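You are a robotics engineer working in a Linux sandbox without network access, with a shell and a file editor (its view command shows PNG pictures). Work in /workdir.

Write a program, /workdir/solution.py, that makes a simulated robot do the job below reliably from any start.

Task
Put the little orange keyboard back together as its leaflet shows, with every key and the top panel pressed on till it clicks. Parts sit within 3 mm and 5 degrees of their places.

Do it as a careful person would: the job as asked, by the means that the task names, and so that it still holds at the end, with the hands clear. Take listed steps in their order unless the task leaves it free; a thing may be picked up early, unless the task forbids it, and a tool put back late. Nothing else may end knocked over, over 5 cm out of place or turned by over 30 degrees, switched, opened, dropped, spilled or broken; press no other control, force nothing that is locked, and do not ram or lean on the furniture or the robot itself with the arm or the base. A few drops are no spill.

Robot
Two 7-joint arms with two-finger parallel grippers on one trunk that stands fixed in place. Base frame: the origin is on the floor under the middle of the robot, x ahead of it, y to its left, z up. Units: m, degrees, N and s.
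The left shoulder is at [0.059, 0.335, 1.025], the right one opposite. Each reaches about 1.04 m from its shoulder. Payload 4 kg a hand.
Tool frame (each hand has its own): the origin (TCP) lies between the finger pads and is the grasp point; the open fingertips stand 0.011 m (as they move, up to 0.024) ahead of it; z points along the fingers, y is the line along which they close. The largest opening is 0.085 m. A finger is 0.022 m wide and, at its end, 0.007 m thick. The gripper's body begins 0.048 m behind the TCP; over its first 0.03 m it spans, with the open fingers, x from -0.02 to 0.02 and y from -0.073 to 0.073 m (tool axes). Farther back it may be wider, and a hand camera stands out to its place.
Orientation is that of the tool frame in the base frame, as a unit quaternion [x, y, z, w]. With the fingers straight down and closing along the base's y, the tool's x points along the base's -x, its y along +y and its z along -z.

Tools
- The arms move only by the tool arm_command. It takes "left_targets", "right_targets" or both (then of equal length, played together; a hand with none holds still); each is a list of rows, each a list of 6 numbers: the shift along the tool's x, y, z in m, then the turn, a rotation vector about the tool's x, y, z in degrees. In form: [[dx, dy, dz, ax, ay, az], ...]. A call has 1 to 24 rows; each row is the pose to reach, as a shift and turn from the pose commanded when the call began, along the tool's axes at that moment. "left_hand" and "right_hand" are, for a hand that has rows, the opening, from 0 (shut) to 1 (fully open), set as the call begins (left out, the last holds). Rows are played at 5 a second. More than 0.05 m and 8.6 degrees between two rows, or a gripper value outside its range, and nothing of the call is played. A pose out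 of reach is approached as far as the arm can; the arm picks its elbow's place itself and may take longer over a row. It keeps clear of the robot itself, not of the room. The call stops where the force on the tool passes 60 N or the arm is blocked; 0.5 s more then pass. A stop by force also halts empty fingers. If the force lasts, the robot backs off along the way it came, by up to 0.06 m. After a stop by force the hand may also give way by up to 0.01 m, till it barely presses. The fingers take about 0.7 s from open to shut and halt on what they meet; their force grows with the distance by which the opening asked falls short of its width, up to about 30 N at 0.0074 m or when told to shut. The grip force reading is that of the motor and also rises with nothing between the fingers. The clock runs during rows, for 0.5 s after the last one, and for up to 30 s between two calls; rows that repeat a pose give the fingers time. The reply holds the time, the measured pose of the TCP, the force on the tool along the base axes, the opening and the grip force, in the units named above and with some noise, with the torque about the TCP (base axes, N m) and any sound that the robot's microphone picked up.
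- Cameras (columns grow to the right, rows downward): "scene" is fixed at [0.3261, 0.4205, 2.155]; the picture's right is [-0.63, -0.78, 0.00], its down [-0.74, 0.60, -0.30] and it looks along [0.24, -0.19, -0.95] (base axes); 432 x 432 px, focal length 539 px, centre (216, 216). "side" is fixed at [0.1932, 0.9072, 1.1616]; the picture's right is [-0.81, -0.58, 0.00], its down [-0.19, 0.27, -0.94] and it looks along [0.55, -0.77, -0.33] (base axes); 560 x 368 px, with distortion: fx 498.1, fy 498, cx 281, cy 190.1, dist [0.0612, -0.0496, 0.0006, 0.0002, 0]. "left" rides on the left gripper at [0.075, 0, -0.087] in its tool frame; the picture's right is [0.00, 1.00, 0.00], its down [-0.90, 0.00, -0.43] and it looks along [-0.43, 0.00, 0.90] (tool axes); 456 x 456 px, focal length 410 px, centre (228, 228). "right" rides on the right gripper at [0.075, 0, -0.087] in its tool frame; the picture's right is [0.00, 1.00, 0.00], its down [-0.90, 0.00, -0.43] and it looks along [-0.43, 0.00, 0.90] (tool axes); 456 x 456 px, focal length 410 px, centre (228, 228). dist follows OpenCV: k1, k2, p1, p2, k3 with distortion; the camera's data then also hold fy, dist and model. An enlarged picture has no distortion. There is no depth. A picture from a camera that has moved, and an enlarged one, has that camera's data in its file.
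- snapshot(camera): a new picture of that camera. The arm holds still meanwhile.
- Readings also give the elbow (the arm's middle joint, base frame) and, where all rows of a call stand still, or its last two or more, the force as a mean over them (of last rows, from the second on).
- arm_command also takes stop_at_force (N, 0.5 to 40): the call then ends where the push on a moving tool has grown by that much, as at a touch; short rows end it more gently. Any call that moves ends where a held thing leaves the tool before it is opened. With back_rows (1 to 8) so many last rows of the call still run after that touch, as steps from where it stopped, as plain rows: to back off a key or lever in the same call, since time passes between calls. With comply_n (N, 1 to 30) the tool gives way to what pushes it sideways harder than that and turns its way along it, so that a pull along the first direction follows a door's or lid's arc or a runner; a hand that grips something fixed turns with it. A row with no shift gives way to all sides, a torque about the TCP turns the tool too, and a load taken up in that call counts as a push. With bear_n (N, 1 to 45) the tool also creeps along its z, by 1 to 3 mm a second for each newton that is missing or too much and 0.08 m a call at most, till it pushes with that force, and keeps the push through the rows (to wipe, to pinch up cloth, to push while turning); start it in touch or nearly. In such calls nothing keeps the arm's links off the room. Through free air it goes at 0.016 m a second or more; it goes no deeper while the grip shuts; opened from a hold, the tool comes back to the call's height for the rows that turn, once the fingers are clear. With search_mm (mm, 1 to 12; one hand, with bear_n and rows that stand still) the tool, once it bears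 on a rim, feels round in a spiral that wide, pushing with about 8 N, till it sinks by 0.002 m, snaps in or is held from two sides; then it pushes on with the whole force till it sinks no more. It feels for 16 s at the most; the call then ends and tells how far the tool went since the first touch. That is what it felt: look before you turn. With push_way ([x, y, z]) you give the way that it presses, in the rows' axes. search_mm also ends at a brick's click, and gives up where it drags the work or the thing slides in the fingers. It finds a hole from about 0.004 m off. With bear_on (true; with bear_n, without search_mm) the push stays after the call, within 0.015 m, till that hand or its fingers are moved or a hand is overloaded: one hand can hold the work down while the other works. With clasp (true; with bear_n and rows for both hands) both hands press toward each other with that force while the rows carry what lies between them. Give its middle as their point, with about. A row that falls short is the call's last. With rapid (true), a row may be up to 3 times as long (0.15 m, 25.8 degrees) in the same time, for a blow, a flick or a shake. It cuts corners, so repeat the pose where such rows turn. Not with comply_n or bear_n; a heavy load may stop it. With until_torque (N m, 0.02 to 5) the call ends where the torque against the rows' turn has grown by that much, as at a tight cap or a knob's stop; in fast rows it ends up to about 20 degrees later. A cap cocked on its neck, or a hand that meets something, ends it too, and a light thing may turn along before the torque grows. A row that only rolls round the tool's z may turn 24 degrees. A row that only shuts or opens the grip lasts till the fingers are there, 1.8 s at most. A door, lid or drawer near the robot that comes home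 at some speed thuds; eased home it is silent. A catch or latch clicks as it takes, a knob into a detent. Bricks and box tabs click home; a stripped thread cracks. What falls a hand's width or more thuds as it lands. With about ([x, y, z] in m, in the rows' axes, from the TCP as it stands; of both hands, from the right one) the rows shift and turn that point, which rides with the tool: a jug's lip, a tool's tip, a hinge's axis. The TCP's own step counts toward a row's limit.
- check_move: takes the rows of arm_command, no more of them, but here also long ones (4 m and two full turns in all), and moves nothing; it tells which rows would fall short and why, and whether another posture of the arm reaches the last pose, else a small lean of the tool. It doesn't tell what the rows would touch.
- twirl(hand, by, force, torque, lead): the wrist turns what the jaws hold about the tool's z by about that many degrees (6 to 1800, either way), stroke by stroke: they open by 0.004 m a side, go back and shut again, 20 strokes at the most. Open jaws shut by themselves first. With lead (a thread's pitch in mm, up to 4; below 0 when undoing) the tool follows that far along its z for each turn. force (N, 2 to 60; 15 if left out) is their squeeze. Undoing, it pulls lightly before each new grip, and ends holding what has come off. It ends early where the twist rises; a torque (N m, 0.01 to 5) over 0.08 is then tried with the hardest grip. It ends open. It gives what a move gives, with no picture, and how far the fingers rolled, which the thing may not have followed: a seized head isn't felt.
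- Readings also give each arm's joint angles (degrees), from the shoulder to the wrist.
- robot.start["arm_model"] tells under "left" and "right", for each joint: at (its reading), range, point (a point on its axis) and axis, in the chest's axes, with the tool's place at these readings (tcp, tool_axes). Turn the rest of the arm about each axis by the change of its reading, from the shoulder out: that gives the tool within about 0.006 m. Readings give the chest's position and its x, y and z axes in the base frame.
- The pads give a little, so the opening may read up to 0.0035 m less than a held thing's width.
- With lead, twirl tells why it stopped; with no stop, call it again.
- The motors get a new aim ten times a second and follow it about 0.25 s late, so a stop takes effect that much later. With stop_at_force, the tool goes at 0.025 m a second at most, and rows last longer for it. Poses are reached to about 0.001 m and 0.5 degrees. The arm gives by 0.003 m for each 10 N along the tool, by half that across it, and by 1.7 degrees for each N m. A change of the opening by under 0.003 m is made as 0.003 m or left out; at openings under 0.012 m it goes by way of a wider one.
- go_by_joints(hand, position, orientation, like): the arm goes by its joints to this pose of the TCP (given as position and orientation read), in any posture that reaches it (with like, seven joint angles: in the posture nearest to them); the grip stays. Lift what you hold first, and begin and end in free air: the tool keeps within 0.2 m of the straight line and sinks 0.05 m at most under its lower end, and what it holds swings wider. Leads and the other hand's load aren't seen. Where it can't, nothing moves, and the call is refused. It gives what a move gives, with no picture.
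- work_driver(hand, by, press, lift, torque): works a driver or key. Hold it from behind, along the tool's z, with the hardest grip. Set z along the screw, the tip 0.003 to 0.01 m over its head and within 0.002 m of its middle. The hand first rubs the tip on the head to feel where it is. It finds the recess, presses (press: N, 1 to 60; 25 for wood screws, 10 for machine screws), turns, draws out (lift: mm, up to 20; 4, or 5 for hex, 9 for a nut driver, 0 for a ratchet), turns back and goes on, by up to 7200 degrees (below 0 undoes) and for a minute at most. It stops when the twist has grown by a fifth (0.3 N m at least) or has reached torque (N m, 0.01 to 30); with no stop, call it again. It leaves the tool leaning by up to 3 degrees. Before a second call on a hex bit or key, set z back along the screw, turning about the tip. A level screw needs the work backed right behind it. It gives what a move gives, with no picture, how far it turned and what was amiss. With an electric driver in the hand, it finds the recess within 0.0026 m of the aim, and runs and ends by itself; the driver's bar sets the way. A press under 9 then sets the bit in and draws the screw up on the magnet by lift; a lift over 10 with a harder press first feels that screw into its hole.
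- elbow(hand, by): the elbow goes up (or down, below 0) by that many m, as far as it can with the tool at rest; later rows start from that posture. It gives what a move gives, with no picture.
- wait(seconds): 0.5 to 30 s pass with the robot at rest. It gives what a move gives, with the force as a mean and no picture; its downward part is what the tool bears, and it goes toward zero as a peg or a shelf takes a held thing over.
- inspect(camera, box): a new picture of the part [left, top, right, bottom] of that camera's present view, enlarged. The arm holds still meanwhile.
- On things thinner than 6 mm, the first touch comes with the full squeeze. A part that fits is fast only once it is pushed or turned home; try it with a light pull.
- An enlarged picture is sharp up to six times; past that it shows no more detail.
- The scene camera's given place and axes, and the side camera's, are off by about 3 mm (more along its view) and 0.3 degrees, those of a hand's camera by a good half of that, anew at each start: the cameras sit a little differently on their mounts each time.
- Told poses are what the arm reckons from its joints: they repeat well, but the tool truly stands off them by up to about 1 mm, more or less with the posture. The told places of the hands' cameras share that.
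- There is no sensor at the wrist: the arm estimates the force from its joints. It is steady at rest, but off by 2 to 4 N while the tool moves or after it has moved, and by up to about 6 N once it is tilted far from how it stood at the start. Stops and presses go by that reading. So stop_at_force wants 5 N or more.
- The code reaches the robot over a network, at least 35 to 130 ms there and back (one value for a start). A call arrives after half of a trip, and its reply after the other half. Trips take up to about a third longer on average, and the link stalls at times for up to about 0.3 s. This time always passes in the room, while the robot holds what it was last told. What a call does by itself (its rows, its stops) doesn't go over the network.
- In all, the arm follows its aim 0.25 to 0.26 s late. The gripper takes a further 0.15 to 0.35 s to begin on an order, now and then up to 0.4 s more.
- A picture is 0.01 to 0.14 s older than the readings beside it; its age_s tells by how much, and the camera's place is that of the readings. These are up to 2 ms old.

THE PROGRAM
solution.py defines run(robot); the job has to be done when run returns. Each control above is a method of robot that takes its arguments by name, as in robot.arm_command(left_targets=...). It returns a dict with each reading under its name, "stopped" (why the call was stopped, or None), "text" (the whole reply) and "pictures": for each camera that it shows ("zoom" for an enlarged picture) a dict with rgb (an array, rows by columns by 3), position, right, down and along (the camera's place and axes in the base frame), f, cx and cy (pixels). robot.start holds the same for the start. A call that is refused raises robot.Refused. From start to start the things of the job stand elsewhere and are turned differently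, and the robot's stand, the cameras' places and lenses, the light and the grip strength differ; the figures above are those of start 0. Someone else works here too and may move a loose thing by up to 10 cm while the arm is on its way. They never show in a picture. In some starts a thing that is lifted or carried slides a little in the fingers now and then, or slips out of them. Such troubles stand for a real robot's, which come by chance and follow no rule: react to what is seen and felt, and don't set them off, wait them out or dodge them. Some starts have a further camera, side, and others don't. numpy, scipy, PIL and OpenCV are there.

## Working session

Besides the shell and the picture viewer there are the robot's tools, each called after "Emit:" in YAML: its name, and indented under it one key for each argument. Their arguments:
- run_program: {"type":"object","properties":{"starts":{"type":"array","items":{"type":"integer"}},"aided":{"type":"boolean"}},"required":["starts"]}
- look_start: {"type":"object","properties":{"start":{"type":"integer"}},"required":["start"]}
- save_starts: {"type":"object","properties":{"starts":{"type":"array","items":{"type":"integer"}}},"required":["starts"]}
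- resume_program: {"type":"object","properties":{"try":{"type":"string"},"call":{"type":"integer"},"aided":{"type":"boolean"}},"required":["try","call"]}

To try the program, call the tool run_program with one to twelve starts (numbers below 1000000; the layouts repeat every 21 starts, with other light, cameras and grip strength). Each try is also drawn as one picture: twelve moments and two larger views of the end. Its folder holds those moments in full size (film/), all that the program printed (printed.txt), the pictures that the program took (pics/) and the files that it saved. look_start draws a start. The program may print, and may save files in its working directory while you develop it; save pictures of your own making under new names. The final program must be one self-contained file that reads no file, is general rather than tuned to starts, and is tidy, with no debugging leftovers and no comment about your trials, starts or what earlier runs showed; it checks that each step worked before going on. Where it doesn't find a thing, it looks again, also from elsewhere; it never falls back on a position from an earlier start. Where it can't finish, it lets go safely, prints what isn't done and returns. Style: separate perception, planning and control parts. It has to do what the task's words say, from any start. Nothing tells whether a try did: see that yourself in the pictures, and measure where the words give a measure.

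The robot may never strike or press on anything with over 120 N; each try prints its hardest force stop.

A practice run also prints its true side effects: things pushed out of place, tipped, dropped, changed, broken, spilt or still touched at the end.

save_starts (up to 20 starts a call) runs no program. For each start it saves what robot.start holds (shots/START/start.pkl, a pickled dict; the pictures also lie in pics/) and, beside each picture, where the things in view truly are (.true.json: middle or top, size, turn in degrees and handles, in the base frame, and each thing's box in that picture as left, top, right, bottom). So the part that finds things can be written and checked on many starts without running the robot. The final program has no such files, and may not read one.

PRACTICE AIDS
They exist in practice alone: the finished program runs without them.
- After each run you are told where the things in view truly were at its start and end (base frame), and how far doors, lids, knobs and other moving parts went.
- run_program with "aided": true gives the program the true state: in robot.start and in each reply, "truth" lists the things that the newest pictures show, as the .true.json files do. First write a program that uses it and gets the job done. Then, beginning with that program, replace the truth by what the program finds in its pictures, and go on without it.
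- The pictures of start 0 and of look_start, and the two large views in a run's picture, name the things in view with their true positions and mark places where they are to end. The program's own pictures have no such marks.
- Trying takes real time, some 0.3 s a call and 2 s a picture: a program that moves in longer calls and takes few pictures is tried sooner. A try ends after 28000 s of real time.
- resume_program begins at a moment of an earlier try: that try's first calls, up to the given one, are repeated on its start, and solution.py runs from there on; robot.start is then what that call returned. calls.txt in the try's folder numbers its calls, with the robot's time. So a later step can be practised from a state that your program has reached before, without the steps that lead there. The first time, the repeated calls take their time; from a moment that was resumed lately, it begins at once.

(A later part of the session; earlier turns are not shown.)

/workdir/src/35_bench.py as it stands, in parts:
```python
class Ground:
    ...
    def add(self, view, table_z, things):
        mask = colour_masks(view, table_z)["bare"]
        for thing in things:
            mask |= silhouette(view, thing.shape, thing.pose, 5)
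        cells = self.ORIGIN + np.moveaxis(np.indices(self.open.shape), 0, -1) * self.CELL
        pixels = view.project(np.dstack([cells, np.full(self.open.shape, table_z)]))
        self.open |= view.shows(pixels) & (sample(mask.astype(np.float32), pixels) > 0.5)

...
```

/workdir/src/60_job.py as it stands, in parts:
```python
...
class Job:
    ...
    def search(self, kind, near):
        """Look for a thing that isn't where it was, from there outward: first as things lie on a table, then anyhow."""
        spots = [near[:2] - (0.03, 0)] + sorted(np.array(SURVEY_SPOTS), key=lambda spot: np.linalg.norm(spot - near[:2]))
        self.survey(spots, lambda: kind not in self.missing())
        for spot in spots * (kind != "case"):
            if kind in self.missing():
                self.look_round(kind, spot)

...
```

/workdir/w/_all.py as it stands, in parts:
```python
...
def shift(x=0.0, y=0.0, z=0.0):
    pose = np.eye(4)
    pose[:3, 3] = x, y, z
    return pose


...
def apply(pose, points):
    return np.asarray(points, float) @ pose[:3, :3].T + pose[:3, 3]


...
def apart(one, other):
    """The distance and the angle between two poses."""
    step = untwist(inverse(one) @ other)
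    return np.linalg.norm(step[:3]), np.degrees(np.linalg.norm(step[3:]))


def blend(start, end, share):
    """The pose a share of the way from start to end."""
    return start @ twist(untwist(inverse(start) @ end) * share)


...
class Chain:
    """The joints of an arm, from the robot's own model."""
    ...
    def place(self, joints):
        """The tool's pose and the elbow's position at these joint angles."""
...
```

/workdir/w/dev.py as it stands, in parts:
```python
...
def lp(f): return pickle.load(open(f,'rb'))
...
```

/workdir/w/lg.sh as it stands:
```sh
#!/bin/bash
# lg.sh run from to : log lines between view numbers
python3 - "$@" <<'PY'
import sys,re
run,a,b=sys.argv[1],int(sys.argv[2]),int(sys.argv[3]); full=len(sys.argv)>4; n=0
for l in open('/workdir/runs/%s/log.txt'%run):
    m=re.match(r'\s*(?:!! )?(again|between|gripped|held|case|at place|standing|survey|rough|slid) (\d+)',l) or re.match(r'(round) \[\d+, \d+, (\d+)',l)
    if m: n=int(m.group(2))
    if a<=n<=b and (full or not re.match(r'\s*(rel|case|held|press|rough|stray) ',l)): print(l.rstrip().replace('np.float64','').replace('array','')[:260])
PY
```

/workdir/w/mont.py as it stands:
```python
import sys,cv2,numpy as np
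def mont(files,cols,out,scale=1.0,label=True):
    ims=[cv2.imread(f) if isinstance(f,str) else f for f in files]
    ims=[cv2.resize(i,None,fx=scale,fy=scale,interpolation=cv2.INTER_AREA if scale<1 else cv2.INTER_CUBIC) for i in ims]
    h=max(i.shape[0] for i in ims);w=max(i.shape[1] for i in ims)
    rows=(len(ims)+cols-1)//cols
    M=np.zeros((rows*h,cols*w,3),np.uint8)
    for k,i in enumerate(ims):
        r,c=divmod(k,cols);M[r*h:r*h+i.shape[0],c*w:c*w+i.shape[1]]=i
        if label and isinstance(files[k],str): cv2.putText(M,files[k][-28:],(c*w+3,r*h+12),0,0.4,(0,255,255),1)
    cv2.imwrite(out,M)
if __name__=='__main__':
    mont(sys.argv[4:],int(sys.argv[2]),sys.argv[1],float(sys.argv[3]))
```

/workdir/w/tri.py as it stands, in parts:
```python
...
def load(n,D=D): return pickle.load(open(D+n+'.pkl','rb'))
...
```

```bash
cd /workdir/runs; ../w/lg.sh 030_start6 70 112; echo; ../w/lg.sh 030_start3 50 97; python3 - <<'EOF'
import glob,re
for f in sorted(glob.glob('029*/trace.txt')+glob.glob('030*/trace.txt')):
    R=[]
    for l in open(f):
        m=re.search(r'E \[(.*?)\]',l); e=list(map(int,m.group(1).split())); R.append((abs(e[1]),l.strip()))
    R.sort(reverse=True); print(f); seen=set()
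    for a,l in R:
        k=round(float(l.split()[0])/30)
        if a>=45 and k not in seen: print('  ',l[:170]); seen.add(k)
EOF
```

```text
   at place 70 [-0.44  0.2   1.95 -0.11 -0.04 -0.16] 0.949
      ! 451.700 None stopped in row 1 (right hand): the force on the tool changed by as muc []
   touch True [ 0.68 -0.18  1.46]
      ! 454.000 snap None []
   pressed 0 1 [ 0.78 -0.58  0.36]
   at place 71 [-0.29  0.14  1.02 -0.1   0.14 -0.21] 0.955
   !! righting black key [550.49 250.49 787.51] [840.   300.   741.21] 0.000 -0.000
take black key [633.31 253.18 746.27] 48.049 left cost 3.091 skew 0 [-16.     0.25  12.94] room 1.259
   again 72 black key ('black key', ([ 0.04, -1.58, -0.18,  0.49, -0.69,  0.06]), (0.9))
   gripped 73 [ 0.08  1.46 -0.    0.   -0.   -0.  ] 0.416
round [74, 75, 76] black key [633.51 253.16 748.99] [] [('black key', ([ 582.54, -193.95,  744.82]), ([ -0.37,   0.09, -89.66])), ('black key', ([623.2 , 260.78, 745.79]), ([ 39.26,   1.15, -87.95]))]
TROUBLE the grip on the black key failed
   !! righting black key [569.51 -69.51 787.51] [ 580.   -200.    741.21] 0.000 -0.000
take black key [ 582.54 -193.95  744.82] -0.366 left cost 0.829 skew 0 [ 0.    3.25 13.13] room 6.621
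   again 77 black key ('black key', ([-2.66, -1.39,  0.17, -0.26, -0.18, -0.05]), (0.96))
   gripped 78 [ 0.09 -0.05 -0.13  0.02  0.39 -0.  ] 0.943
   stood [ 0.41 -0.92  0.73  0.03 -0.38 -0.26] [1.8 1.5 2.1]
   standing 79 [ 0.17  1.38  1.36  4.08 -0.22 -0.  ] 0.771
   gripped 80 [-0.06  0.17 -0.05 -0.02  0.04  0.95] 0.766
round [81, 82, 83] black key [ 580.   -200.    741.21] [] [('black key', ([623.2 , 260.78, 745.79]), ([ 39.26,   1.15, -87.95]))]
take black key [ 582.58 -200.02  740.38] -0.176 right cost 0.000 skew 0 [-20.   0.  14.] room 18.204
   again 84 black key ('black key', ([-0.7 ,  0.73,  0.86, -0.2 ,  0.29,  0.35]), (0.92))
   between 85 [ 0.16 -0.26 -0.1  -0.14  0.13 -0.12] [-0.18  0.33 -0.01 -0.   -0.08 -0.21] 0.920
   gripped 86 [-0.26  0.12 -0.14  0.05  0.01  0.04] 0.949
   at place 91 [-0.3   0.09  2.08 -0.52 -0.02 -0.23] 0.941
      ! 596.200 None stopped in row 1 (right hand): the force on the tool changed by as muc []
   touch True [ 0.2  -0.01  1.66]
      ! 598.500 snap None []
   pressed 0 1 [-0.6  -0.51  0.46]
   at place 92 [-0.26  0.22  1.08 -0.01  0.01 -0.22] 0.922
   !! righting black key [550.49 250.49 787.51] [620.   480.   741.21] 0.000 -0.000
take black key [623.2  260.78 745.79] 39.262 left cost 1.758 skew 0 [-16.     0.25  12.94] room 2.421
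   again 93 black key ('black key', ([ 0.63,  0.  ,  0.01, -2.02,  0.14, -1.09]), (0.84))
   gripped 94 [-0.78 -0.02  0.14 -0.   -0.43  0.02] 0.872
      ! 626.200 None None ['left hand out of reach, approached as far as the arm can: row 22 (row 22: joint 6, 7 at its end (1 is at the shoulder); short by 0.002 m and 5.0 degre']
      ! 627.100 None None ['left hand out of reach, approached as far as the arm can: row 2 (row 2: joint 6, 7 at its end (1 is at the shoulder); short by 0.02 m and 3.0 degrees)']
      ! 628.300 None None ['left hand out of reach, approached as far as the arm can: row 2 (row 2: joint 6, 7 at its end (1 is at the shoulder); short by 0.019 m and 3.0 degrees']
      ! 629.300 None None ['left hand out of reach, approached as far as the arm can: row 1 (row 1: joint 6, 7 at its end (1 is at the shoulder); short by 0.028 m and 4.0 degrees']
   stood [-26.77   2.24  -3.88  -1.6   -1.98  -2.16] [0.6 1.6 0.9]
TROUBLE the black key can't be stood on its tail
      ! 630.300 None None ['left hand out of reach, approached as far as the arm can: row 2 (row 2: joint 6, 7 at its end (1 is at the shoulder); short by 0.008 m and 0.0 degrees']
      ! 631.000 None None ['left hand out of reach, approached as far as the arm can: row 1 (row 1: joint 6, 7 at its end (1 is at the shoulder); short by 0.009 m and 0.0 degrees']
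round [95, 96, 97] black key [623.72 260.09 746.75] [] [('black key', ([623.57, 261.02, 746.44]), ([ 39.85,   1.97, -90.25]))]
   !! righting black key [550.49 250.49 787.51] [620.   480.   741.21] 0.000 -0.000
take black key [623.57 261.02 746.44] 39.850 left cost 1.211 skew 0 [-16.     3.25  13.13] room 4.788
   again 98 black key ('black key', ([ 0.33, -0.94,  0.19, -0.13, -0.19,  0.14]), (0.97))
   gripped 99 [ 0.21 -0.34 -0.06 -0.03  0.66  0.01] 0.856
   !! slip black key [623.53 261.23 798.11] from [623.43 261.33 748.21]
      !! 679.500 stopped in row 1 (left hand): the held thing left the tool; the commanded pose is now the measured one
      ! 679.500 None stopped in row 1 (left hand): the held thing left the tool; the comman []
round [100, 101, 102] black key [623.53 261.23 798.11] [] [('black key', ([617.56, 250.16, 744.82]), ([ 39.12,  -1.29, -82.97]))]
TROUBLE the black key left the fingers
   !! moving black key [566.73 228.35 746.56] 30.000 -90.000
take black key [617.56 250.16 744.82] 39.116 left cost 1.403 skew 0 [ 0.    0.25 12.94] room 6.813
   again 103 black key ('black key', ([ 0.48,  0.71, -0.67, -0.39,  0.35,  0.21]), (0.89))
   gripped 104 [ 0.53  0.72 -0.06 -0.03 -0.54  0.01] 0.862
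round [105, 106, 107] black key [566.73 228.35 746.56] [] [('black key', ([566.37, 227.17, 747.53]), ([ 29.67,   1.78, -89.6 ]))]
   !! righting black key [550.49 250.49 787.51] [560.   240.   741.21] 30.000 -0.000
take black key [566.37 227.17 747.53] 29.672 left cost 0.829 skew 0 [ 0.    3.25 13.13] room 6.621
   again 108 black key ('black key', ([-0.07,  1.09,  0.16,  0.09, -0.48, -1.86]), (0.99))
   gripped 109 [ 0.22  0.84  0.17 -0.01  0.01  0.02] 0.883
   stood [ 0.47 -0.15  0.22  0.02  0.3  -0.15] [1.  2.8 3.7]
   standing 110 [-1.    0.04  2.39  2.02  0.59  0.07] 0.843
   gripped 111 [-0.15 -0.16 -0.01 -0.01  0.03 -0.82] 0.769

   gripped 50 [-0.17  0.18 -0.02 -0.    0.   -0.17] 0.898
   !! forced drop 4 black key 0.600
round [51, 52, 53] black key [666.38 -73.11 799.87] [] [('black key', ([ 650.99, -106.07,  745.09]), ([ -6.86,   0.58, -93.77]))]
TROUBLE forced drop
take black key [ 738.21 -411.33  739.87] -20.775 right cost 0.000 skew 0 [-20.   0.  14.] room 18.204
   again 54 black key ('black key', ([  -1.4 ,    0.69,    0.4 ,    0.02,   -0.07, -179.02]), (0.84))
TROUBLE the black key doesn't lie as it did
   !! righting black key [570.49 -90.49 786.17] [580.   -80.   739.87] 0.000 -0.000
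take black key [ 650.99 -106.07  745.09] -6.855 right cost 3.611 skew 0 [-26.     3.25  13.13] room 4.947
   again 55 black key ('black key', ([-0.15, -0.31,  0.89,  4.23,  0.02, -0.45]), (0.95))
   gripped 56 [ 0.23 -0.26 -0.1   0.03  0.09 -0.05] 0.870
   stood [-0.66  0.27  0.17  0.02 -0.04  0.35] [-2.1 -1.2  1.9]
   standing 57 [-1.3  -1.1   2.21 -4.74 -0.15 -0.21] 0.905
   gripped 58 [-0.64  0.    0.03  0.02  0.02  1.08] 0.756
round [59, 60, 61] black key [580.   -80.   739.87] [] [('D key', ([ 669.31, -226.75,  746.41]), ([12.73, -0.01,  0.16]))]
take black key [581.91 -79.4  740.64] 0.121 right cost 0.000 skew 0 [-20.   0.  14.] room 18.204
   again 62 black key ('black key', ([-0.91,  0.71, -1.03,  0.88,  1.42, -0.13]), (0.93))
   between 63 [ 0.27  0.09  0.32 -0.09  0.13 -0.05] [ 0.13 -0.25  0.11  0.17 -0.12  0.09] 0.839
   gripped 64 [-0.28  0.    0.2   0.07  0.01 -0.21] 0.978
   at place 69 [-0.54  0.34  2.   -0.06  0.55  0.07] 0.975
      ! 408.500 snap stopped in row 1 (right hand): the force on the tool changed by as muc []
   touch True [-0.05  0.06  0.31]
   pressed 0 1 [-0.05  0.06  0.31]
   at place 70 [-0.44  0.23  0.54  0.11  0.44  0.13] 0.970
   !! moving black key [ 640.   -380.    739.87] 60.000 0.000
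take black key [ 737.14 -410.19  740.27] 160.207 right cost 0.070 skew 0 [-10.75   0.    13.95] room 18.121
   again 71 black key ('black key', ([ -0.32,  -0.19,  -0.37,   0.  ,   0.06, 179.24]), (0.85))
TROUBLE the black key doesn't lie as it did
take black key [ 737.51 -410.12  739.9 ] -20.550 right cost 0.000 skew 0 [-20.   0.  14.] room 18.204
   again 72 black key ('black key', ([-0.02,  0.11, -0.17, -0.03,  0.02,  0.31]), (0.93))
   between 73 [ 0.21  0.13  0.01 -0.07  0.2  -0.02] [ 0.02 -0.46  0.22 -0.2  -0.03 -0.59] 0.894
   gripped 74 [-0.09  0.12 -0.17 -0.06  0.01 -0.5 ] 0.920
   !! forced drop 5 black key 0.770
round [75, 76, 77] black key [713.89 -50.38 799.87] [] [('D key', ([ 669.31, -226.75,  746.41]), ([12.73, -0.01,  0.16])), ('black key', ([690.7 , -18.94, 768.52]), ([  4.87,  -2.97, 176.25]))]
TROUBLE forced drop
drag case left [[ 0. 16.  0.]]
   again 78 case ('case', ([ 0.42,  1.12, -0.5 ,  0.62,  0.32,  0.  ]), (0.94))
      ! 478.900 None stopped in row 1 (left hand): the force on the tool changed by as much []
     drag [ 0.8 -0.3 23.2] [779.15 118.99 777.54]
   !! righting black key [589.51 -49.51 786.17] [580.   -26.55 745.22] 0.000 90.000
take black key [690.7  -18.94 768.52] 4.868 right cost 1.400 skew 0 [ 0.    0.   12.95] room 5.223
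   again 80 black key ('black key', ([-1.78, -0.05,  0.62,  3.6 , -0.01,  0.06]), (0.96))
   gripped 81 [-1.7  -0.06 -0.56  0.    0.   -0.01] 0.996
      ! 517.400 None stopped in row 1 (right hand): the force on the tool changed by as muc []
   stood [-4.01  0.33 -0.16 -0.19  0.1  -0.27] [-1.6  0.3  1.2]
TROUBLE the black key can't be stood on its tail
round [82, 83, 84] black key [687.11 -19.48 768.09] [] [('black key', ([691.41, -19.61, 767.39]), ([   4.77,   -0.2 , -179.56]))]
   !! righting black key [589.51 -69.51 786.17] [580.   -26.55 745.22] 0.000 90.000
take black key [691.41 -19.61 767.39] 4.772 right cost 2.545 skew 0 [-16.     0.     9.45] room 5.423
   again 85 black key ('black key', ([ 0.6 ,  0.28,  1.62, -0.64, -0.12, -0.12]), (0.96))
   gripped 86 [-0.17  0.04  0.07  0.01 -0.01 -0.19] 0.848
   stood [-0.47 -0.86  0.18  0.17  0.1  -0.35] [-1.5 -0.4  3.1]
   standing 87 [-0.95  2.66 -0.27  5.17  0.07  0.07] 0.845
   gripped 88 [ 0.2  -0.08 -0.21  0.04 -0.2   0.03] 0.876
      ! 594.400 None stopped in row 1 (right hand): the force on the tool changed by as muc []
round [89, 90, 91] black key [580.   -26.55 745.22] [] [('black key', ([580.24, -26.68, 746.47]), ([ 0.47,  1.22, 88.78]))]
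   !! righting black key [589.51 -50.49 786.17] [580.   -40.   739.87] 0.000 0.000
take black key [580.24 -26.68 746.47] 0.465 right cost 0.829 skew 0 [ 0.   -3.25 13.1 ] room 6.628
   again 92 black key ('black key', ([ 0.03, -1.36, -0.3 ,  0.67,  0.21,  1.24]), (0.95))
   gripped 93 [ 0.85  0.1   0.07 -0.02 -0.2  -0.01] 0.939
   stood [-0.08  0.07 -0.36 -0.16 -0.31 -0.15] [-1.3  0.5  4.8]
   standing 94 [-1.37 -0.19  4.01 -2.37 -0.44 -0.07] 0.828
   gripped 95 [-0.61  0.18 -0.03 -0.04  0.02 -0.36] 0.760
      ! 649.200 None stopped in row 1 (right hand): the force on the tool changed by as muc []
029_start13/trace.txt
   184.7 l [691 545 780] yaw -34 w 10.9 J [-23  59  23  80 -77  57 121] E [ 39  48 124] F [2 0 3] set_opening grip take
   644.2 l [600 491 930] yaw 0 w 85.1 J [-35  28 -19 100   0  29  20] E [ 22  45 140] F [2 1 2] travel look_down look_round
029_start15/trace.txt
   283.5 l [716 482 780] yaw -1 w 10.6 J [-32  54 -22  99  -6  -8  33] E [ 34  52 128] F [-3 -2  4] set_opening grip take
   1014.2 l [599 430 928] yaw 0 w 84.7 J [-47  34 -50 103  42  33 -23] E [ 21  51 138] F [-1 -2  3] travel look_down look_round
   285.5 l [716 482 840] yaw -1 w 10.6 J [-32  46 -20  98  -8   0  31] E [ 31  49 132] F [-3 -2  1] move_held carry _dropping_carry
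   437.1 r [ 731 -389  779] yaw 20 w 11.0 J [-26  54 -18  95 -86  10 123] E [ 36 -48 127] F [-2 -4  0] set_opening grip take
   216.0 l [714 471 769] yaw -39 w 26.2 J [-19  79  38  73  71 -95 -43] E [ 45  47 110] F [-4 -4  5] set_opening grip take
   173.7 l [739 546 779] yaw -1 w 11.0 J [-22  54   4  89 -94  20 112] E [ 37  47 127] F [-2 -2  4] set_opening grip take
   433.4 r [ 731 -389  809] yaw 20 w 22.4 J [-23  50 -12  95 -79  14 112] E [ 35 -46 130] F [-1 -3 -2] take persist
   87.3 l [832 341 768] yaw -66 w 31.2 J [-15  82  10  26 -57  75 100] E [ 46  45 108] F [-3 -1  2] take persist
029_start19/trace.txt
   186.1 l [620 550 930] yaw 0 w 84.8 J [-60  45 -59  91  46  43 -10] E [ 20  59 132] F [ 1  1 -1] travel look_down look_round
   331.0 r [ 648 -367  780] yaw 18 w 11.2 J [-40  55 -38 113 -15 -14  59] E [ 32 -55 127] F [-1  0  4] set_opening grip take
   828.2 r [ 566 -193  950] yaw -135 w 59.9 J [ -38   35  -61  109 -151  -25   12] E [ 24 -48 137] F [ 0 -1  2] turn_key_over make_handy <genexpr>
   823.1 r [ 600 -200  880] yaw -45 w 59.9 J [ -17   70  -61   48 -155  -95  111] E [ 44 -45 117] F [-1 -1  1] set_opening turn_key_over make_handy
   147.8 l [618 448 929] yaw 0 w 85.1 J [-33  30 -26  99  14  29   2] E [ 23  45 139] F [-1 -1  1] travel look_down look_round
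030_start16/trace.txt
   497.1 r [ 613 -272  861] yaw -126 w 60.0 J [ -44   53  -59  102 -144  -28   30] E [ 29 -57 128] F [1 0 2] rise_to travel park
   290.7 l [600 530 929] yaw 0 w 85.2 J [-57  38 -50  96  35  36  -4] E [ 19  55 136] F [2 0 1] travel look_down look_round
   227.4 l [592 513 929] yaw 0 w 85.2 J [-58  37 -52  99  37  35  -8] E [ 19  55 136] F [1 1 1] travel look_down look_round
   256.9 l [635 463 862] yaw -75 w 26.4 J [ -29   68   25   66  101 -102  -37] E [ 40  53 118] F [ 4  1 -1] move_held carry _dropping_carry
   488.9 r [ 606 -310  860] yaw -144 w 26.1 J [ -40   42  -45  110 -152  -12   20] E [ 27 -52 134] F [ 1 -1  0] move_held carry _dropping_carry
   130.8 l [831 263 850] yaw -33 w 16.8 J [-26  64 -43  72  18  18  32] E [ 39  50 122] F [4 2 0] rise_to travel look_down
   162.3 l [730 120 891] yaw -87 w 16.8 J [-21  79 -77  49  30  68  70] E [ 44  49 111] F [3 1 0] rise_to travel look_down
   181.4 l [803 477 780] yaw 0 w 11.1 J [-22  58 -12  81 -42   4  60] E [ 39  47 125] F [2 2 2] set_opening grip take
   993.0 l [679 550 929] yaw 0 w 85.2 J [-30  38  -9  80  -7  39  29] E [ 28  46 136] F [1 0 1] travel look_down look_round
   1149.0 l [739 630 929] yaw 0 w 85.2 J [-23  50  13  57 -28  54  42] E [ 35  46 130] F [2 0 1] travel look_down look_round
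   1073.2 l [540 550 930] yaw 0 w 85.2 J [-41  24 -11 106 -17  30  45] E [ 19  45 141] F [2 1 1] travel look_down look_round
030_start17/trace.txt
   684.9 l [699 610 929] yaw 0 w 85.3 J [-53  55 -55  68  43  52   2] E [ 26  61 127] F [ 0 -1  1] travel look_down look_round
   1230.0 l [620 440 769] yaw 0 w 32.4 J [-44  64 -30 128   8 -56  34] E [ 33  59 121] F [-1  1  2] set_opening let_go lay_down
   705.8 l [732 540 839] yaw 0 w 11.2 J [-46  54 -37  90  65  11 -30] E [ 29  58 127] F [-2 -1  1] move_held carry _dropping_carry
   471.4 l [729 550 779] yaw 10 w 11.2 J [-37  57 -26  93 -56 -12  78] E [ 34  55 126] F [-2  1  2] set_opening grip take
   1251.6 l [634 439 775] yaw 0 w 22.4 J [-32  49 -22 117  -5 -22  28] E [ 33  50 130] F [-1  1  2] set_opening grip take
   96.5 l [697 139 828] yaw -45 w 13.2 J [ -20   56  -40   98  168   -1 -118] E [ 38  46 126] F [-1  0  0] move_held carry _dropping_carry
   674.0 l [747 540 882] yaw 0 w 11.2 J [-24  46   3 101  49 -31 -31] E [ 34  46 132] F [-3  1  2] move_held carry _dropping_carry
030_start18/trace.txt
   235.4 l [556 501 780] yaw -21 w 11.1 J [-70  59 -48 116 -63  -4 132] E [ 18  67 124] F [ 1 -2  1] set_opening grip take
   205.3 l [722 498 781] yaw 4 w 11.1 J [-38  57 -33  97 -56 -15  83] E [ 33  55 126] F [ 2 -1  2] set_opening grip take
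   564.8 l [712 480 780] yaw 0 w 22.5 J [-36  55 -28 100 -35 -11  63] E [ 33  54 127] F [ 2 -1  0] take persist
   396.9 l [680 556 930] yaw 0 w 84.9 J [-33  39 -14  80  -1  39  25] E [ 28  48 135] F [2 0 1] travel look_down look_round
030_start3/trace.txt
   176.4 l [736 483 780] yaw 2 w 11.2 J [-35  57 -29  95 -53 -11  79] E [ 34  53 126] F [1 0 4] set_opening grip take
   255.5 r [ 734 -325  779] yaw 21 w 11.2 J [-30  59 -37  96 -62  -8 104] E [ 37 -52 124] F [-2 -2  1] set_opening grip take
   254.2 r [ 734 -325  779] yaw 21 w 22.0 J [-30  59 -37  96 -62  -8 104] E [ 37 -52 124] F [-2 -2  0] take persist
   217.4 l [605 512 780] yaw -10 w 11.2 J [-21  48  16 114  70 -39 -37] E [ 35  45 131] F [ 0 -1  2] set_opening grip take
   108.0 l [819 348 828] yaw -68 w 13.1 J [-16  76  11  28 -57  80 100] E [ 45  45 112] F [-1 -2  1] move_held _dropping_carry set_on_pegs
   103.2 l [818 346 798] yaw -68 w 33.1 J [-16  79  12  27 -58  79 101] E [ 46  45 110] F [ 0 -2  1] take persist
   1016.5 l [667 419 776] yaw 0 w 22.3 J [-21  49 -12 112   3 -19  13] E [ 35  45 130] F [0 0 5] set_opening grip take
030_start6/trace.txt
   995.6 l [648 440 777] yaw 0 w 22.6 J [ -47   59  -47  114  137   30 -104] E [ 30  60 124] F [ 2 -2  2] set_opening grip take
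   0.0 l [498 292 989] yaw 180 w 85.1 J [-38  42 -77  90  41  81 137] E [ 27  51 134] F [0 0 0] __init__ __init__ _run_module_as_main
   1024.7 l [647 439 777] yaw 0 w 22.6 J [-30  49 -21 115  -6 -21  28] E [ 33  49 130] F [ 2 -1  2] set_opening grip take
   423.5 r [ 650 -405  781] yaw 30 w 10.7 J [-21  49   3 106 -93  33 138] E [ 35 -45 130] F [ 0  1 -2] set_opening grip take
030_start7/trace.txt
   717.0 l [664 414 836] yaw -5 w 22.3 J [-26  41 -18 111  18  -9   4] E [ 31  46 134] F [-1 -1  0] move_held carry _dropping_carry
   217.6 l [755 216 771] yaw -40 w 12.7 J [-17  61 -25  88 -80  12 127] E [ 41  45 123] F [2 0 5] set_opening grip take
```

```bash
cd /workdir/w; rm -f a.png; python3 - <<'EOF'
import cv2,numpy as np,glob
ims=[]
for s in range(20):
    im=cv2.imread(f'../shots/{s}/pics/000_scene.png'); im=cv2.resize(im,(380,380)); cv2.putText(im,str(s),(5,25),0,0.9,(0,0,255),2); ims.append(im)
cv2.imwrite('a.png',np.vstack([np.hstack(ims[i:i+5]) for i in range(0,20,5)]))
EOF
grep -l leant ../runs/*/log.txt; grep -h leant ../runs/*/log.txt | head -20
```

```text
../runs/021_start1/log.txt
../runs/026_start4/log.txt
../runs/030_start16/log.txt
      !! 195.800 the right upper arm leant on something, up to 61 N
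      !! 196.800 the right upper arm leant on something, up to 36 N
      !! 198.600 the right upper arm leant on something, up to 66 N
      !! 403.500 the right upper arm leant on something, up to 35 N
      !! 404.800 the right upper arm leant on something, up to 21 N
      !! 405.800 the right upper arm leant on something, up to 43 N
      !! 407.200 the right upper arm leant on something, up to 16 N
      !! 409.300 the right upper arm leant on something, up to 20 N
      !! 495.700 the right upper arm leant on something, up to 56 N
      !! 497.100 the right upper arm leant on something, up to 60 N
      !! 505.200 the right upper arm leant on something, up to 15 N
```

View /workdir/w/a.png

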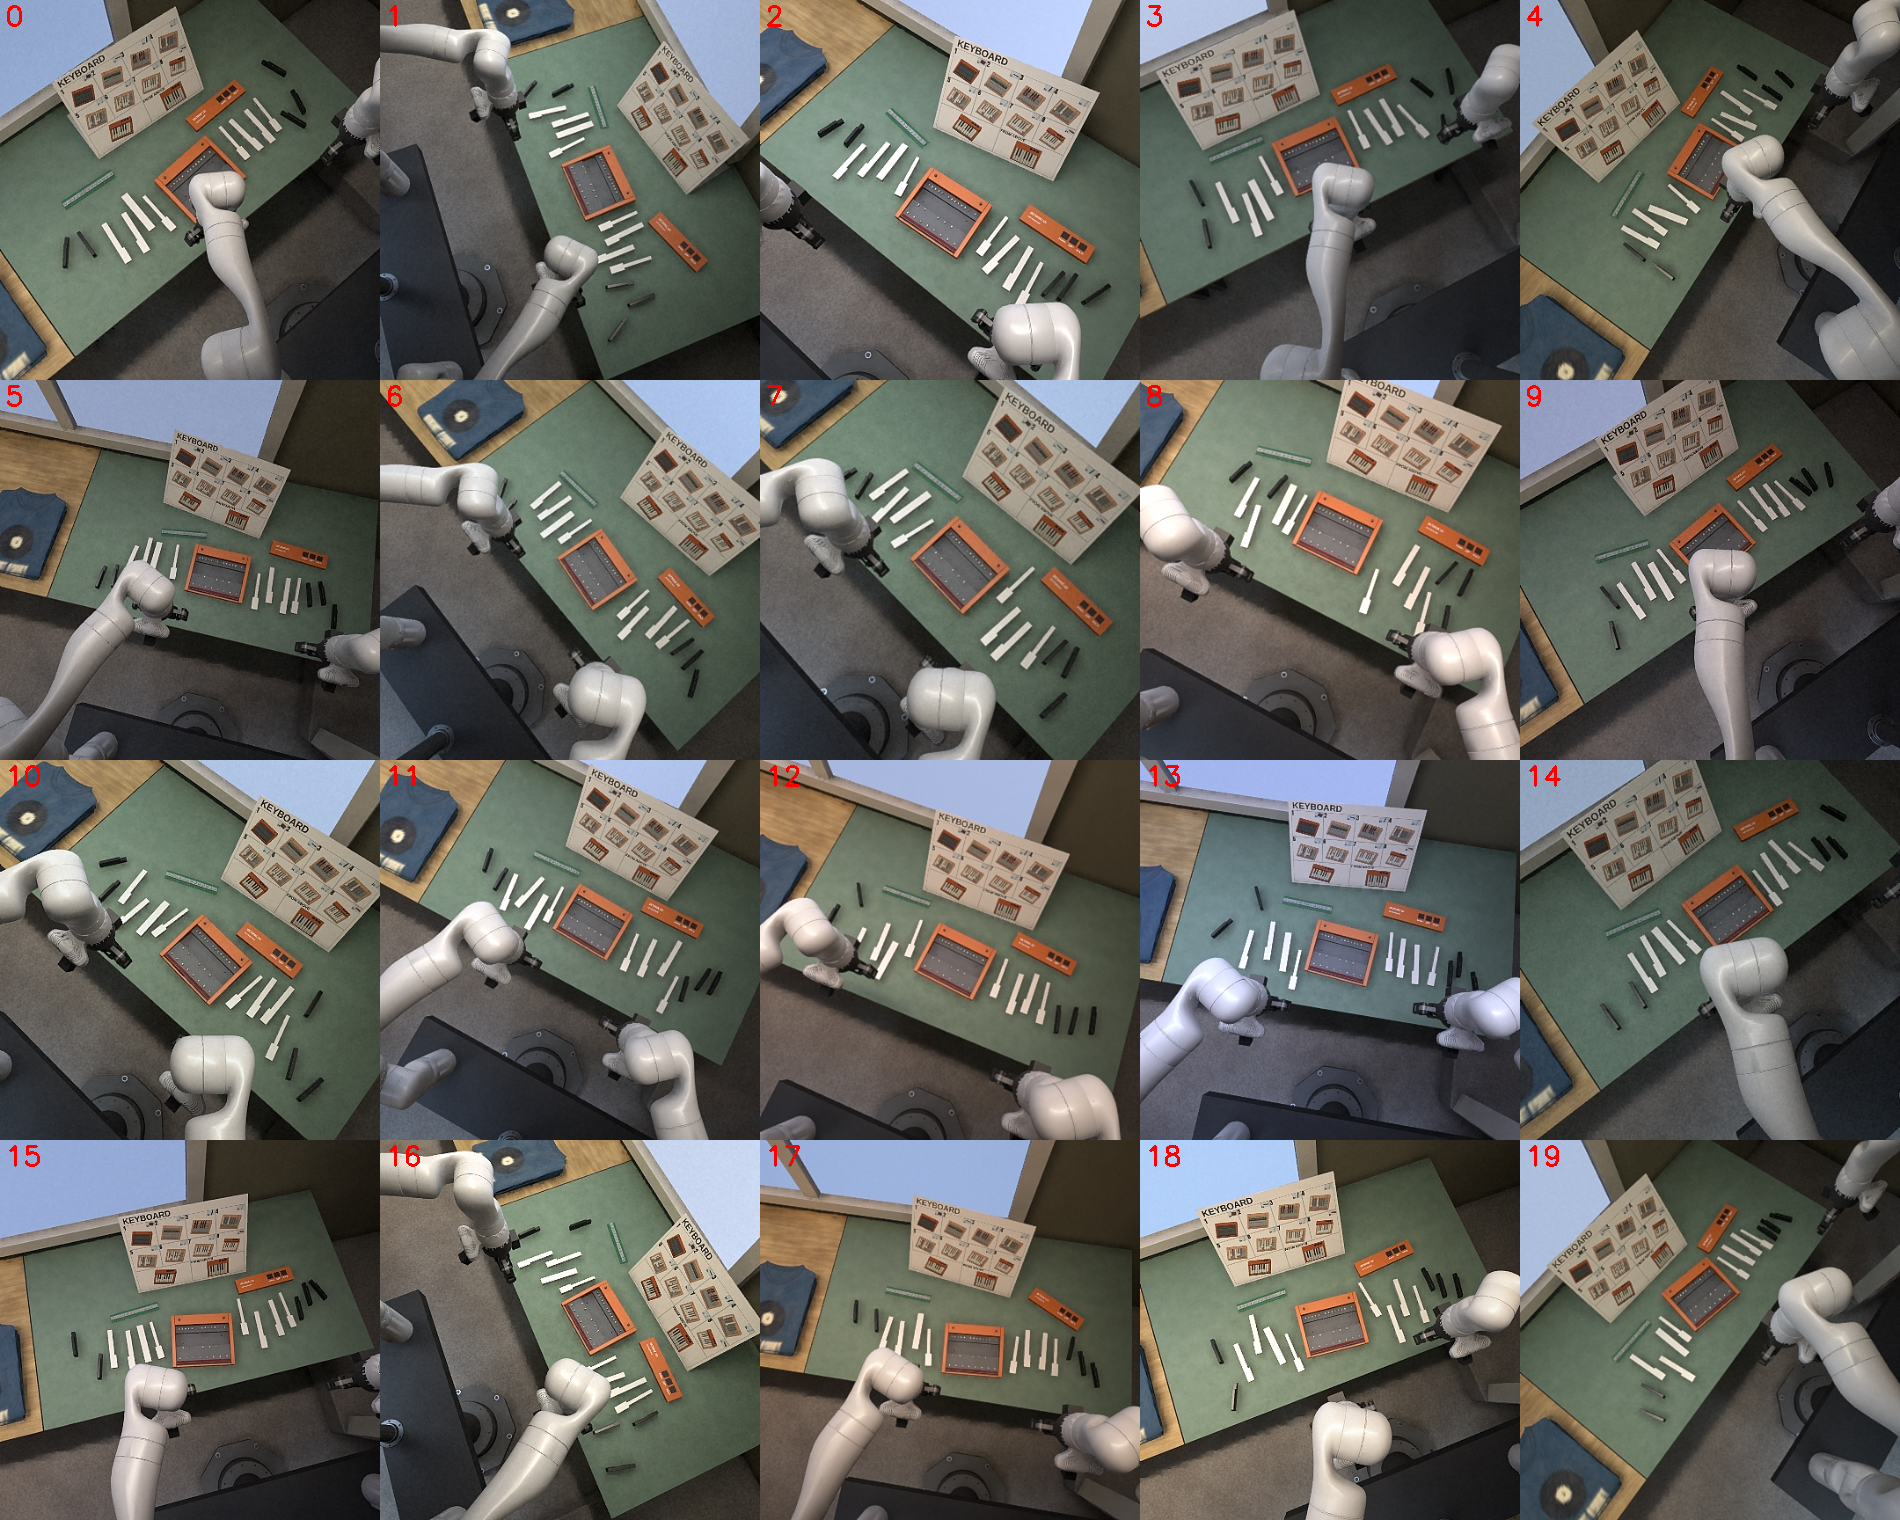

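View /workdir/runs/030_start16/film.png

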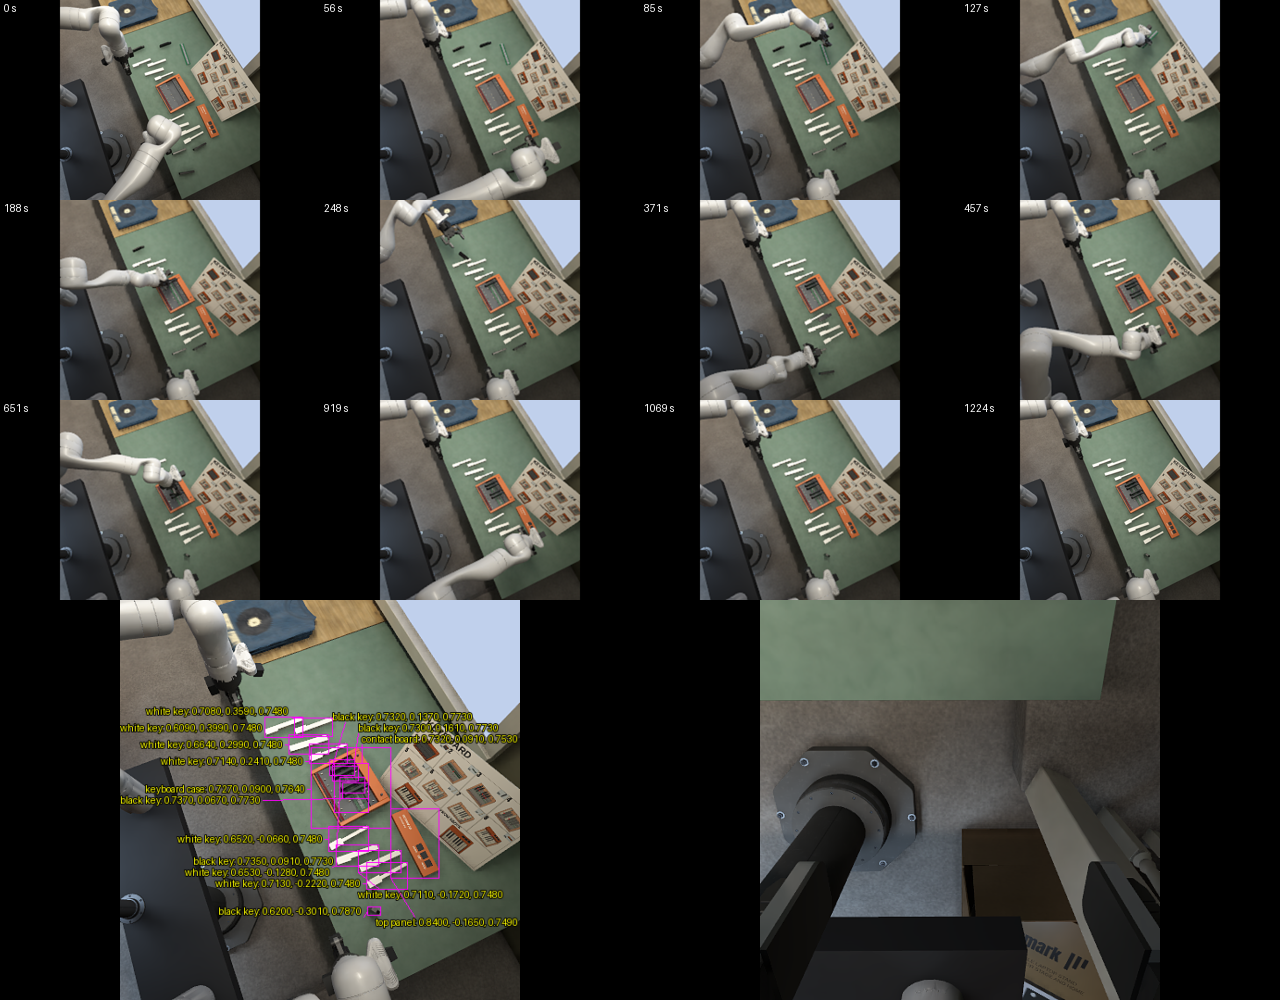

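```bash
cd /workdir/runs; grep -h -B2 -A2 -e "^ 195.8" 021_start1/trace.txt | cut -c1-170; echo; grep -h -B3 -A4 "^ 403.5" 026_start4/trace.txt | cut -c1-170; echo; python3 - <<'EOF'
import glob,re
R=[]
for f in sorted(glob.glob('02[1-9]*/trace.txt')+glob.glob('030*/trace.txt')):
    prev=None
    for l in open(f):
        m=re.search(r'E \[(.*?)\]',l)
        if not m or l.split()[1]!='r': continue
        e=list(map(int,m.group(1).split()))
        if e[1]<=-48 and (prev is None or prev[1]>-48): print(f[:12],pl.strip()[:150] if prev else '');print(f[:12],l.strip()[:150]);print()
        prev=e; pl=l
EOF
python3 - <<'EOF'
import pickle
s=pickle.load(open('/workdir/shots/0/start.pkl','rb')); print(s['arm_model']['right']['range'])
EOF
```

```text
 190.1 r [723  84 851] yaw 1 w 0.0 J [ 48  61  26  54  -6  44 -36] E [ 31  -6 123] F [ 3 -2 -2] travel look_down inspect
 191.5 r [694  81 890] yaw 0 w 85.0 J [ 48  57  24  52  -6  54 -35] E [ 30  -7 125] F [ 1 -2 -1] travel look_down inspect
 195.8 r [ 581 -334  863] yaw 27 w 22.2 J [-43  38 -40 121  21  -2  22] E [ 24 -51 136] F [-1 -3  0] travel take
 196.8 r [ 578 -343  863] yaw 28 w 22.2 J [-46  39 -42 120  22  -1  23] E [ 24 -52 136] F [-2 -2  0] travel take
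 198.6 r [ 584 -326  868] yaw 30 w 22.2 J [-43  38 -42 120  22   0  23] E [ 24 -51 136] F [-2 -2  0] travel take

 399.5 r [ 605 -358  779] yaw -15 w 22.1 J [ -4  45 -11 124 -34 -33  20] E [ 36 -36 132] F [ 0 -4  2] take _toppled_first persist
 400.8 r [ 605 -358  779] yaw -15 w 11.3 J [ -4  45 -11 124 -34 -33  20] E [ 36 -36 132] F [ 0 -4  2] set_opening grip take
 401.6 r [ 605 -358  799] yaw -15 w 11.3 J [ -3  42 -10 124 -36 -30  22] E [ 34 -35 134] F [-1 -3  0] move_held _toppled_first persist
 403.5 r [ 599 -375  794] yaw -36 w 11.3 J [-43  54 -36 128   2 -34   2] E [ 30 -56 128] F [-1 -3 -1] move_held _toppled_first persist
 404.8 r [ 600 -373  796] yaw -36 w 49.9 J [-43  54 -37 128   3 -33   2] E [ 30 -57 128] F [ 0 -1 -1] set_opening _toppled_first persist
 405.8 r [ 600 -369  806] yaw -36 w 49.9 J [-43  52 -37 128   2 -32   1] E [ 30 -56 129] F [ 1 -1  1] _toppled_first persist
 407.2 r [ 599 -366  849] yaw -35 w 49.9 J [-45  45 -40 128   0 -25  -1] E [ 26 -54 133] F [ 0 -2  0] rise_to travel look_down
 409.3 r [ 590 -365  929] yaw 0 w 85.2 J [-13  23 -10 108   5  24   0] E [ 22 -37 141] F [ 0 -2  0] travel look_down find_stray

021_start1/t 191.5 r [694  81 890] yaw 0 w 85.0 J [ 48  57  24  52  -6  54 -35] E [ 30  -7 125] F [ 1 -2 -1] travel look_down inspect
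021_start1/t 195.8 r [ 581 -334  863] yaw 27 w 22.2 J [-43  38 -40 121  21  -2  22] E [ 24 -51 136] F [-1 -3  0] travel take

021_start3/t 198.1 r [613 -80 844] yaw 0 w 0.0 J [ 59  44  36 110  19  -1 -57] E [ 22  -8 133] F [-3 -2  1] travel take
021_start3/t 201.0 r [ 728 -329  860] yaw 20 w 22.0 J [-36  53 -47  96  71  14 -31] E [ 32 -53 128] F [-4  0  0] travel take

021_start3/t 206.8 r [ 730 -328  780] yaw 20 w 11.2 J [-17  53 -14  98  65 -10 -35] E [ 38 -43 128] F [-2 -2  2] set_opening take
021_start3/t 208.8 r [ 730 -327  844] yaw 20 w 11.2 J [-32  52 -40  96  70   9 -32] E [ 34 -51 129] F [-2 -2  1] carry set_on_pegs

022_start5/t 206.4 r [ 708 -323  859] yaw 14 w 22.4 J [-21  43 -24 103 -66  -2  89] E [ 32 -44 134] F [-1  1  0] travel take
022_start5/t 208.0 r [ 706 -324  809] yaw 14 w 22.4 J [-30  54 -39 104 -54 -14  86] E [ 35 -50 128] F [0 0 1] take persist

025_start5/t 206.9 r [ 707 -324  859] yaw 14 w 21.8 J [-22  43 -26 103 -61  -4  85] E [ 32 -44 133] F [ 0 -1  0] travel take
025_start5/t 208.4 r [ 707 -326  810] yaw 14 w 21.8 J [-30  53 -38 103 -56 -13  88] E [ 35 -50 128] F [-2  0  0] take persist

026_start4/t 401.6 r [ 605 -358  799] yaw -15 w 11.3 J [ -3  42 -10 124 -36 -30  22] E [ 34 -35 134] F [-1 -3  0] move_held _toppled_first persist
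026_start4/t 403.5 r [ 599 -375  794] yaw -36 w 11.3 J [-43  54 -36 128   2 -34   2] E [ 30 -56 128] F [-1 -3 -1] move_held _toppled_first persist

029_start15/ 433.4 r [ 731 -389  809] yaw 20 w 22.4 J [-23  50 -12  95 -79  14 112] E [ 35 -46 130] F [-1 -3 -2] take persist
029_start15/ 435.4 r [ 731 -389  780] yaw 20 w 22.4 J [-26  54 -18  95 -86  10 123] E [ 36 -48 127] F [-2 -3  0] take persist

029_start19/ 309.0 r [ 631 -316  929] yaw 0 w 84.8 J [ 16  28  21 101 -22  29  17] E [ 25 -28 140] F [-1  0  2] travel look_down look_round
029_start19/ 326.6 r [ 648 -366  860] yaw 18 w 22.0 J [-38  42 -35 112 -22  -2  57] E [ 28 -51 134] F [-1  0  3] travel take

029_start19/ 826.6 r [ 567 -193  871] yaw -135 w 59.9 J [ -28   38  -44  115 -153  -10   16] E [ 28 -46 136] F [-2 -1  2] turn_key_over make_handy <genexpr>
029_start19/ 828.2 r [ 566 -193  950] yaw -135 w 59.9 J [ -38   35  -61  109 -151  -25   12] E [ 24 -48 137] F [ 0 -1  2] turn_key_over make_handy <genexpr>

030_start16/ 487.2 r [ 613 -305  862] yaw -119 w 26.1 J [ -27   37  -32  110 -152  -12   36] E [ 28 -45 136] F [ 2 -1  2] move_held carry _dropping_carry
030_start16/ 488.9 r [ 606 -310  860] yaw -144 w 26.1 J [ -40   42  -45  110 -152  -12   20] E [ 27 -52 134] F [ 1 -1  0] move_held carry _dropping_carry

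030_start3/t 251.6 r [ 734 -326  809] yaw 20 w 22.0 J [-24  52 -27  96 -64   0  98] E [ 36 -47 128] F [-3 -2  0] take persist
030_start3/t 253.4 r [ 734 -326  781] yaw 20 w 22.0 J [-30  59 -36  96 -63  -8 104] E [ 37 -51 125] F [-2 -2  2] take persist

[[-175.0, 175.0], [-126.0, 126.0], [-175.0, 175.0], [2.0, 145.0], [-175.0, 175.0], [-117.0, 117.0], [-175.0, 175.0]]
```

```bash
cd /workdir/w; cat > t22.py <<'EOF'
from dev import *
st=lp('../shots/0/start.pkl'); C={h[0]:Chain(st,h) for h in ('left','right')}
def jac(c,q):
    turns = Rotation.from_rotvec(c.axes * np.radians(q - c.at)[:, None]).as_matrix(); P=np.eye(4); A=[];O=[]
    for point,axis,m in zip(c.points,c.axes,turns):
        A.append(P[:3,:3]@axis); O.append(apply(P,point)); j=shift(*(point-m@point)); j[:3,:3]=m; P=P@j
    T=P@c.tool; A=np.array(A); O=np.array(O)
    return T,np.vstack([np.cross(A,T[:3,3]-O).T,A.T])
def sim(c,q,goal,W,n=12):
    q=q.astype(float).copy(); S=c.place(q)[0]
    for i in range(n):
        G=blend(S,goal,(i+1)/n)
        for _ in range(2):
            T,J=jac(c,q); e=np.r_[G[:3,3]-T[:3,3],Rotation.from_matrix(G[:3,:3]@T[:3,:3].T).as_rotvec()]
            q+=np.degrees(W*(J.T@np.linalg.solve((J*W)@J.T+1e-6*np.eye(6),e)))
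    return q
D=[]
for f in sorted(glob.glob('../runs/029*/trace.txt')+glob.glob('../runs/030*/trace.txt')):
    L=[l for l in open(f)]
    for a,b in zip(L,L[1:]):
        if a.split()[1]!=b.split()[1]: continue
        qa,qb=[np.array(re.search(r'J \[(.*?)\]',l).group(1).split(),float) for l in (a,b)]
        c=C[a.split()[1]]; d,an=apart(c.place(qa)[0],c.place(qb)[0])
        name=b.split(']')[-1].split()
        if d>0.025 and an<15 and name[0] in ('take','move_held'): D.append((c,qa,qb,name))
print(len(D)); D=D[::3]
for W in ([1]*7,[1,1,1,1,2,2,2],[1,1,1,1,.5,.5,.5],[1,1,1,1,4,4,4]):
    E=np.array([sim(c,qa,c.place(qb)[0],np.array(W,float))-qb for c,qa,qb,_ in D]); M=np.array([qb-qa for c,qa,qb,_ in D])
    print(W,'err J3',np.percentile(np.abs(E[:,2]),[50,80,95,99]),'moved',np.percentile(np.abs(M[:,2]),[50,80,95,99]))
EOF
OMP_NUM_THREADS=1 python3 t22.py; grep -h -B4 -A6 "^ 206.4" ../runs/022_start5/trace.txt | cut -c1-170;  grep -h -B4 -A6 "^ 251.6" ../runs/030_start3/trace.txt | cut -c1-170
```

```text
935
[1, 1, 1, 1, 1, 1, 1] err J3 [0.27 0.66 1.59 2.54] moved [ 2.    6.   23.45 47.56]
[1, 1, 1, 1, 2, 2, 2] err J3 [0.41 1.54 3.04 4.96] moved [ 2.    6.   23.45 47.56]
[1, 1, 1, 1, 0.5, 0.5, 0.5] err J3 [0.44 1.6  3.23 4.34] moved [ 2.    6.   23.45 47.56]
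[1, 1, 1, 1, 4, 4, 4] err J3 [ 0.72  2.7   5.57 28.87] moved [ 2.    6.   23.45 47.56]
 195.7 r [727 130 812] yaw 0 w 0.0 J [ 55  72  46  41 -27  52 -34] E [ 30  -1 115] F [-1  0 12] nudge bear press
 196.9 r [734 134 841] yaw 0 w 0.0 J [ 52  72  46  34 -26  58 -35] E [ 31  -2 115] F [-1  0  0] nudge lift_off press_home
 198.3 r [704 130 889] yaw 0 w 84.7 J [ 53  66  44  36 -26  65 -32] E [ 30  -3 119] F [ 0 -1  0] travel look_down inspect
 205.0 r [ 707 -324  890] yaw 14 w 84.7 J [-13  37 -11 102 -65   7  83] E [ 30 -39 136] F [-2 -1  0] travel take persist
 206.4 r [ 708 -323  859] yaw 14 w 22.4 J [-21  43 -24 103 -66  -2  89] E [ 32 -44 134] F [-1  1  0] travel take
 208.0 r [ 706 -324  809] yaw 14 w 22.4 J [-30  54 -39 104 -54 -14  86] E [ 35 -50 128] F [0 0 1] take persist
 209.7 r [ 706 -323  780] yaw 14 w 22.4 J [-32  58 -41 104 -48 -19  84] E [ 36 -52 125] F [-2  0  1] take persist
 210.7 r [ 707 -324  779] yaw 14 w 22.4 J [-31  59 -41 104 -48 -19  84] E [ 36 -52 125] F [-3  0  0] take persist
 212.1 r [ 707 -325  779] yaw 14 w 11.2 J [-32  59 -41 104 -48 -19  84] E [ 36 -52 125] F [-2  0  1] set_opening take persist
 213.8 r [ 707 -324  838] yaw 14 w 11.2 J [-26  47 -32 104 -58  -8  85] E [ 33 -47 131] F [ 0 -1  1] move_held carry set_on_pegs
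 217.7 r [702  83 839] yaw 0 w 11.2 J [ 27  62 -36  68 -97 -53  88] E [ 39 -17 123] F [-3 -1  0] move_held carry set_on_pegs
 243.0 l [ 481  370 1011] yaw 0 w 85.1 J [-6 18  0 92  0 70  6] E [ 18  35 143] F [ 0 -2  2] travel park use
 243.8 l [ 481  370 1010] yaw 0 w 85.1 J [-6 18  0 92  0 70  5] E [ 19  35 143] F [ 0 -3  2] travel park use
 248.5 r [ 735 -326  890] yaw 21 w 85.1 J [-11  40  -5  94 -59  18  82] E [ 33 -39 135] F [-4 -2  1] travel take persist
 250.0 r [ 735 -326  860] yaw 20 w 22.0 J [-16  44 -12  96 -63  12  89] E [ 34 -41 133] F [-2 -2  0] travel take
 251.6 r [ 734 -326  809] yaw 20 w 22.0 J [-24  52 -27  96 -64   0  98] E [ 36 -47 128] F [-3 -2  0] take persist
 253.4 r [ 734 -326  781] yaw 20 w 22.0 J [-30  59 -36  96 -63  -8 104] E [ 37 -51 125] F [-2 -2  2] take persist
 254.2 r [ 734 -325  779] yaw 21 w 22.0 J [-30  59 -37  96 -62  -8 104] E [ 37 -52 124] F [-2 -2  0] take persist
 255.5 r [ 734 -325  779] yaw 21 w 11.2 J [-30  59 -37  96 -62  -8 104] E [ 37 -52 124] F [-2 -2  1] set_opening grip take
 257.3 r [ 735 -326  839] yaw 21 w 11.2 J [-18  47 -17  96 -67   9  96] E [ 35 -43 132] F [-3 -1  1] move_held carry _dropping_carry
 261.3 r [683 107 838] yaw -1 w 11.2 J [ 30  63 -36  66 -98 -56  86] E [ 39 -15 122] F [-2 -1  1] move_held carry _dropping_carry
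 262.6 r [681 104 828] yaw -1 w 11.2 J [ 30  63 -35  68 -96 -55  84] E [ 39 -15 122] F [-2 -2  2] move_held set_on_pegs persist
```

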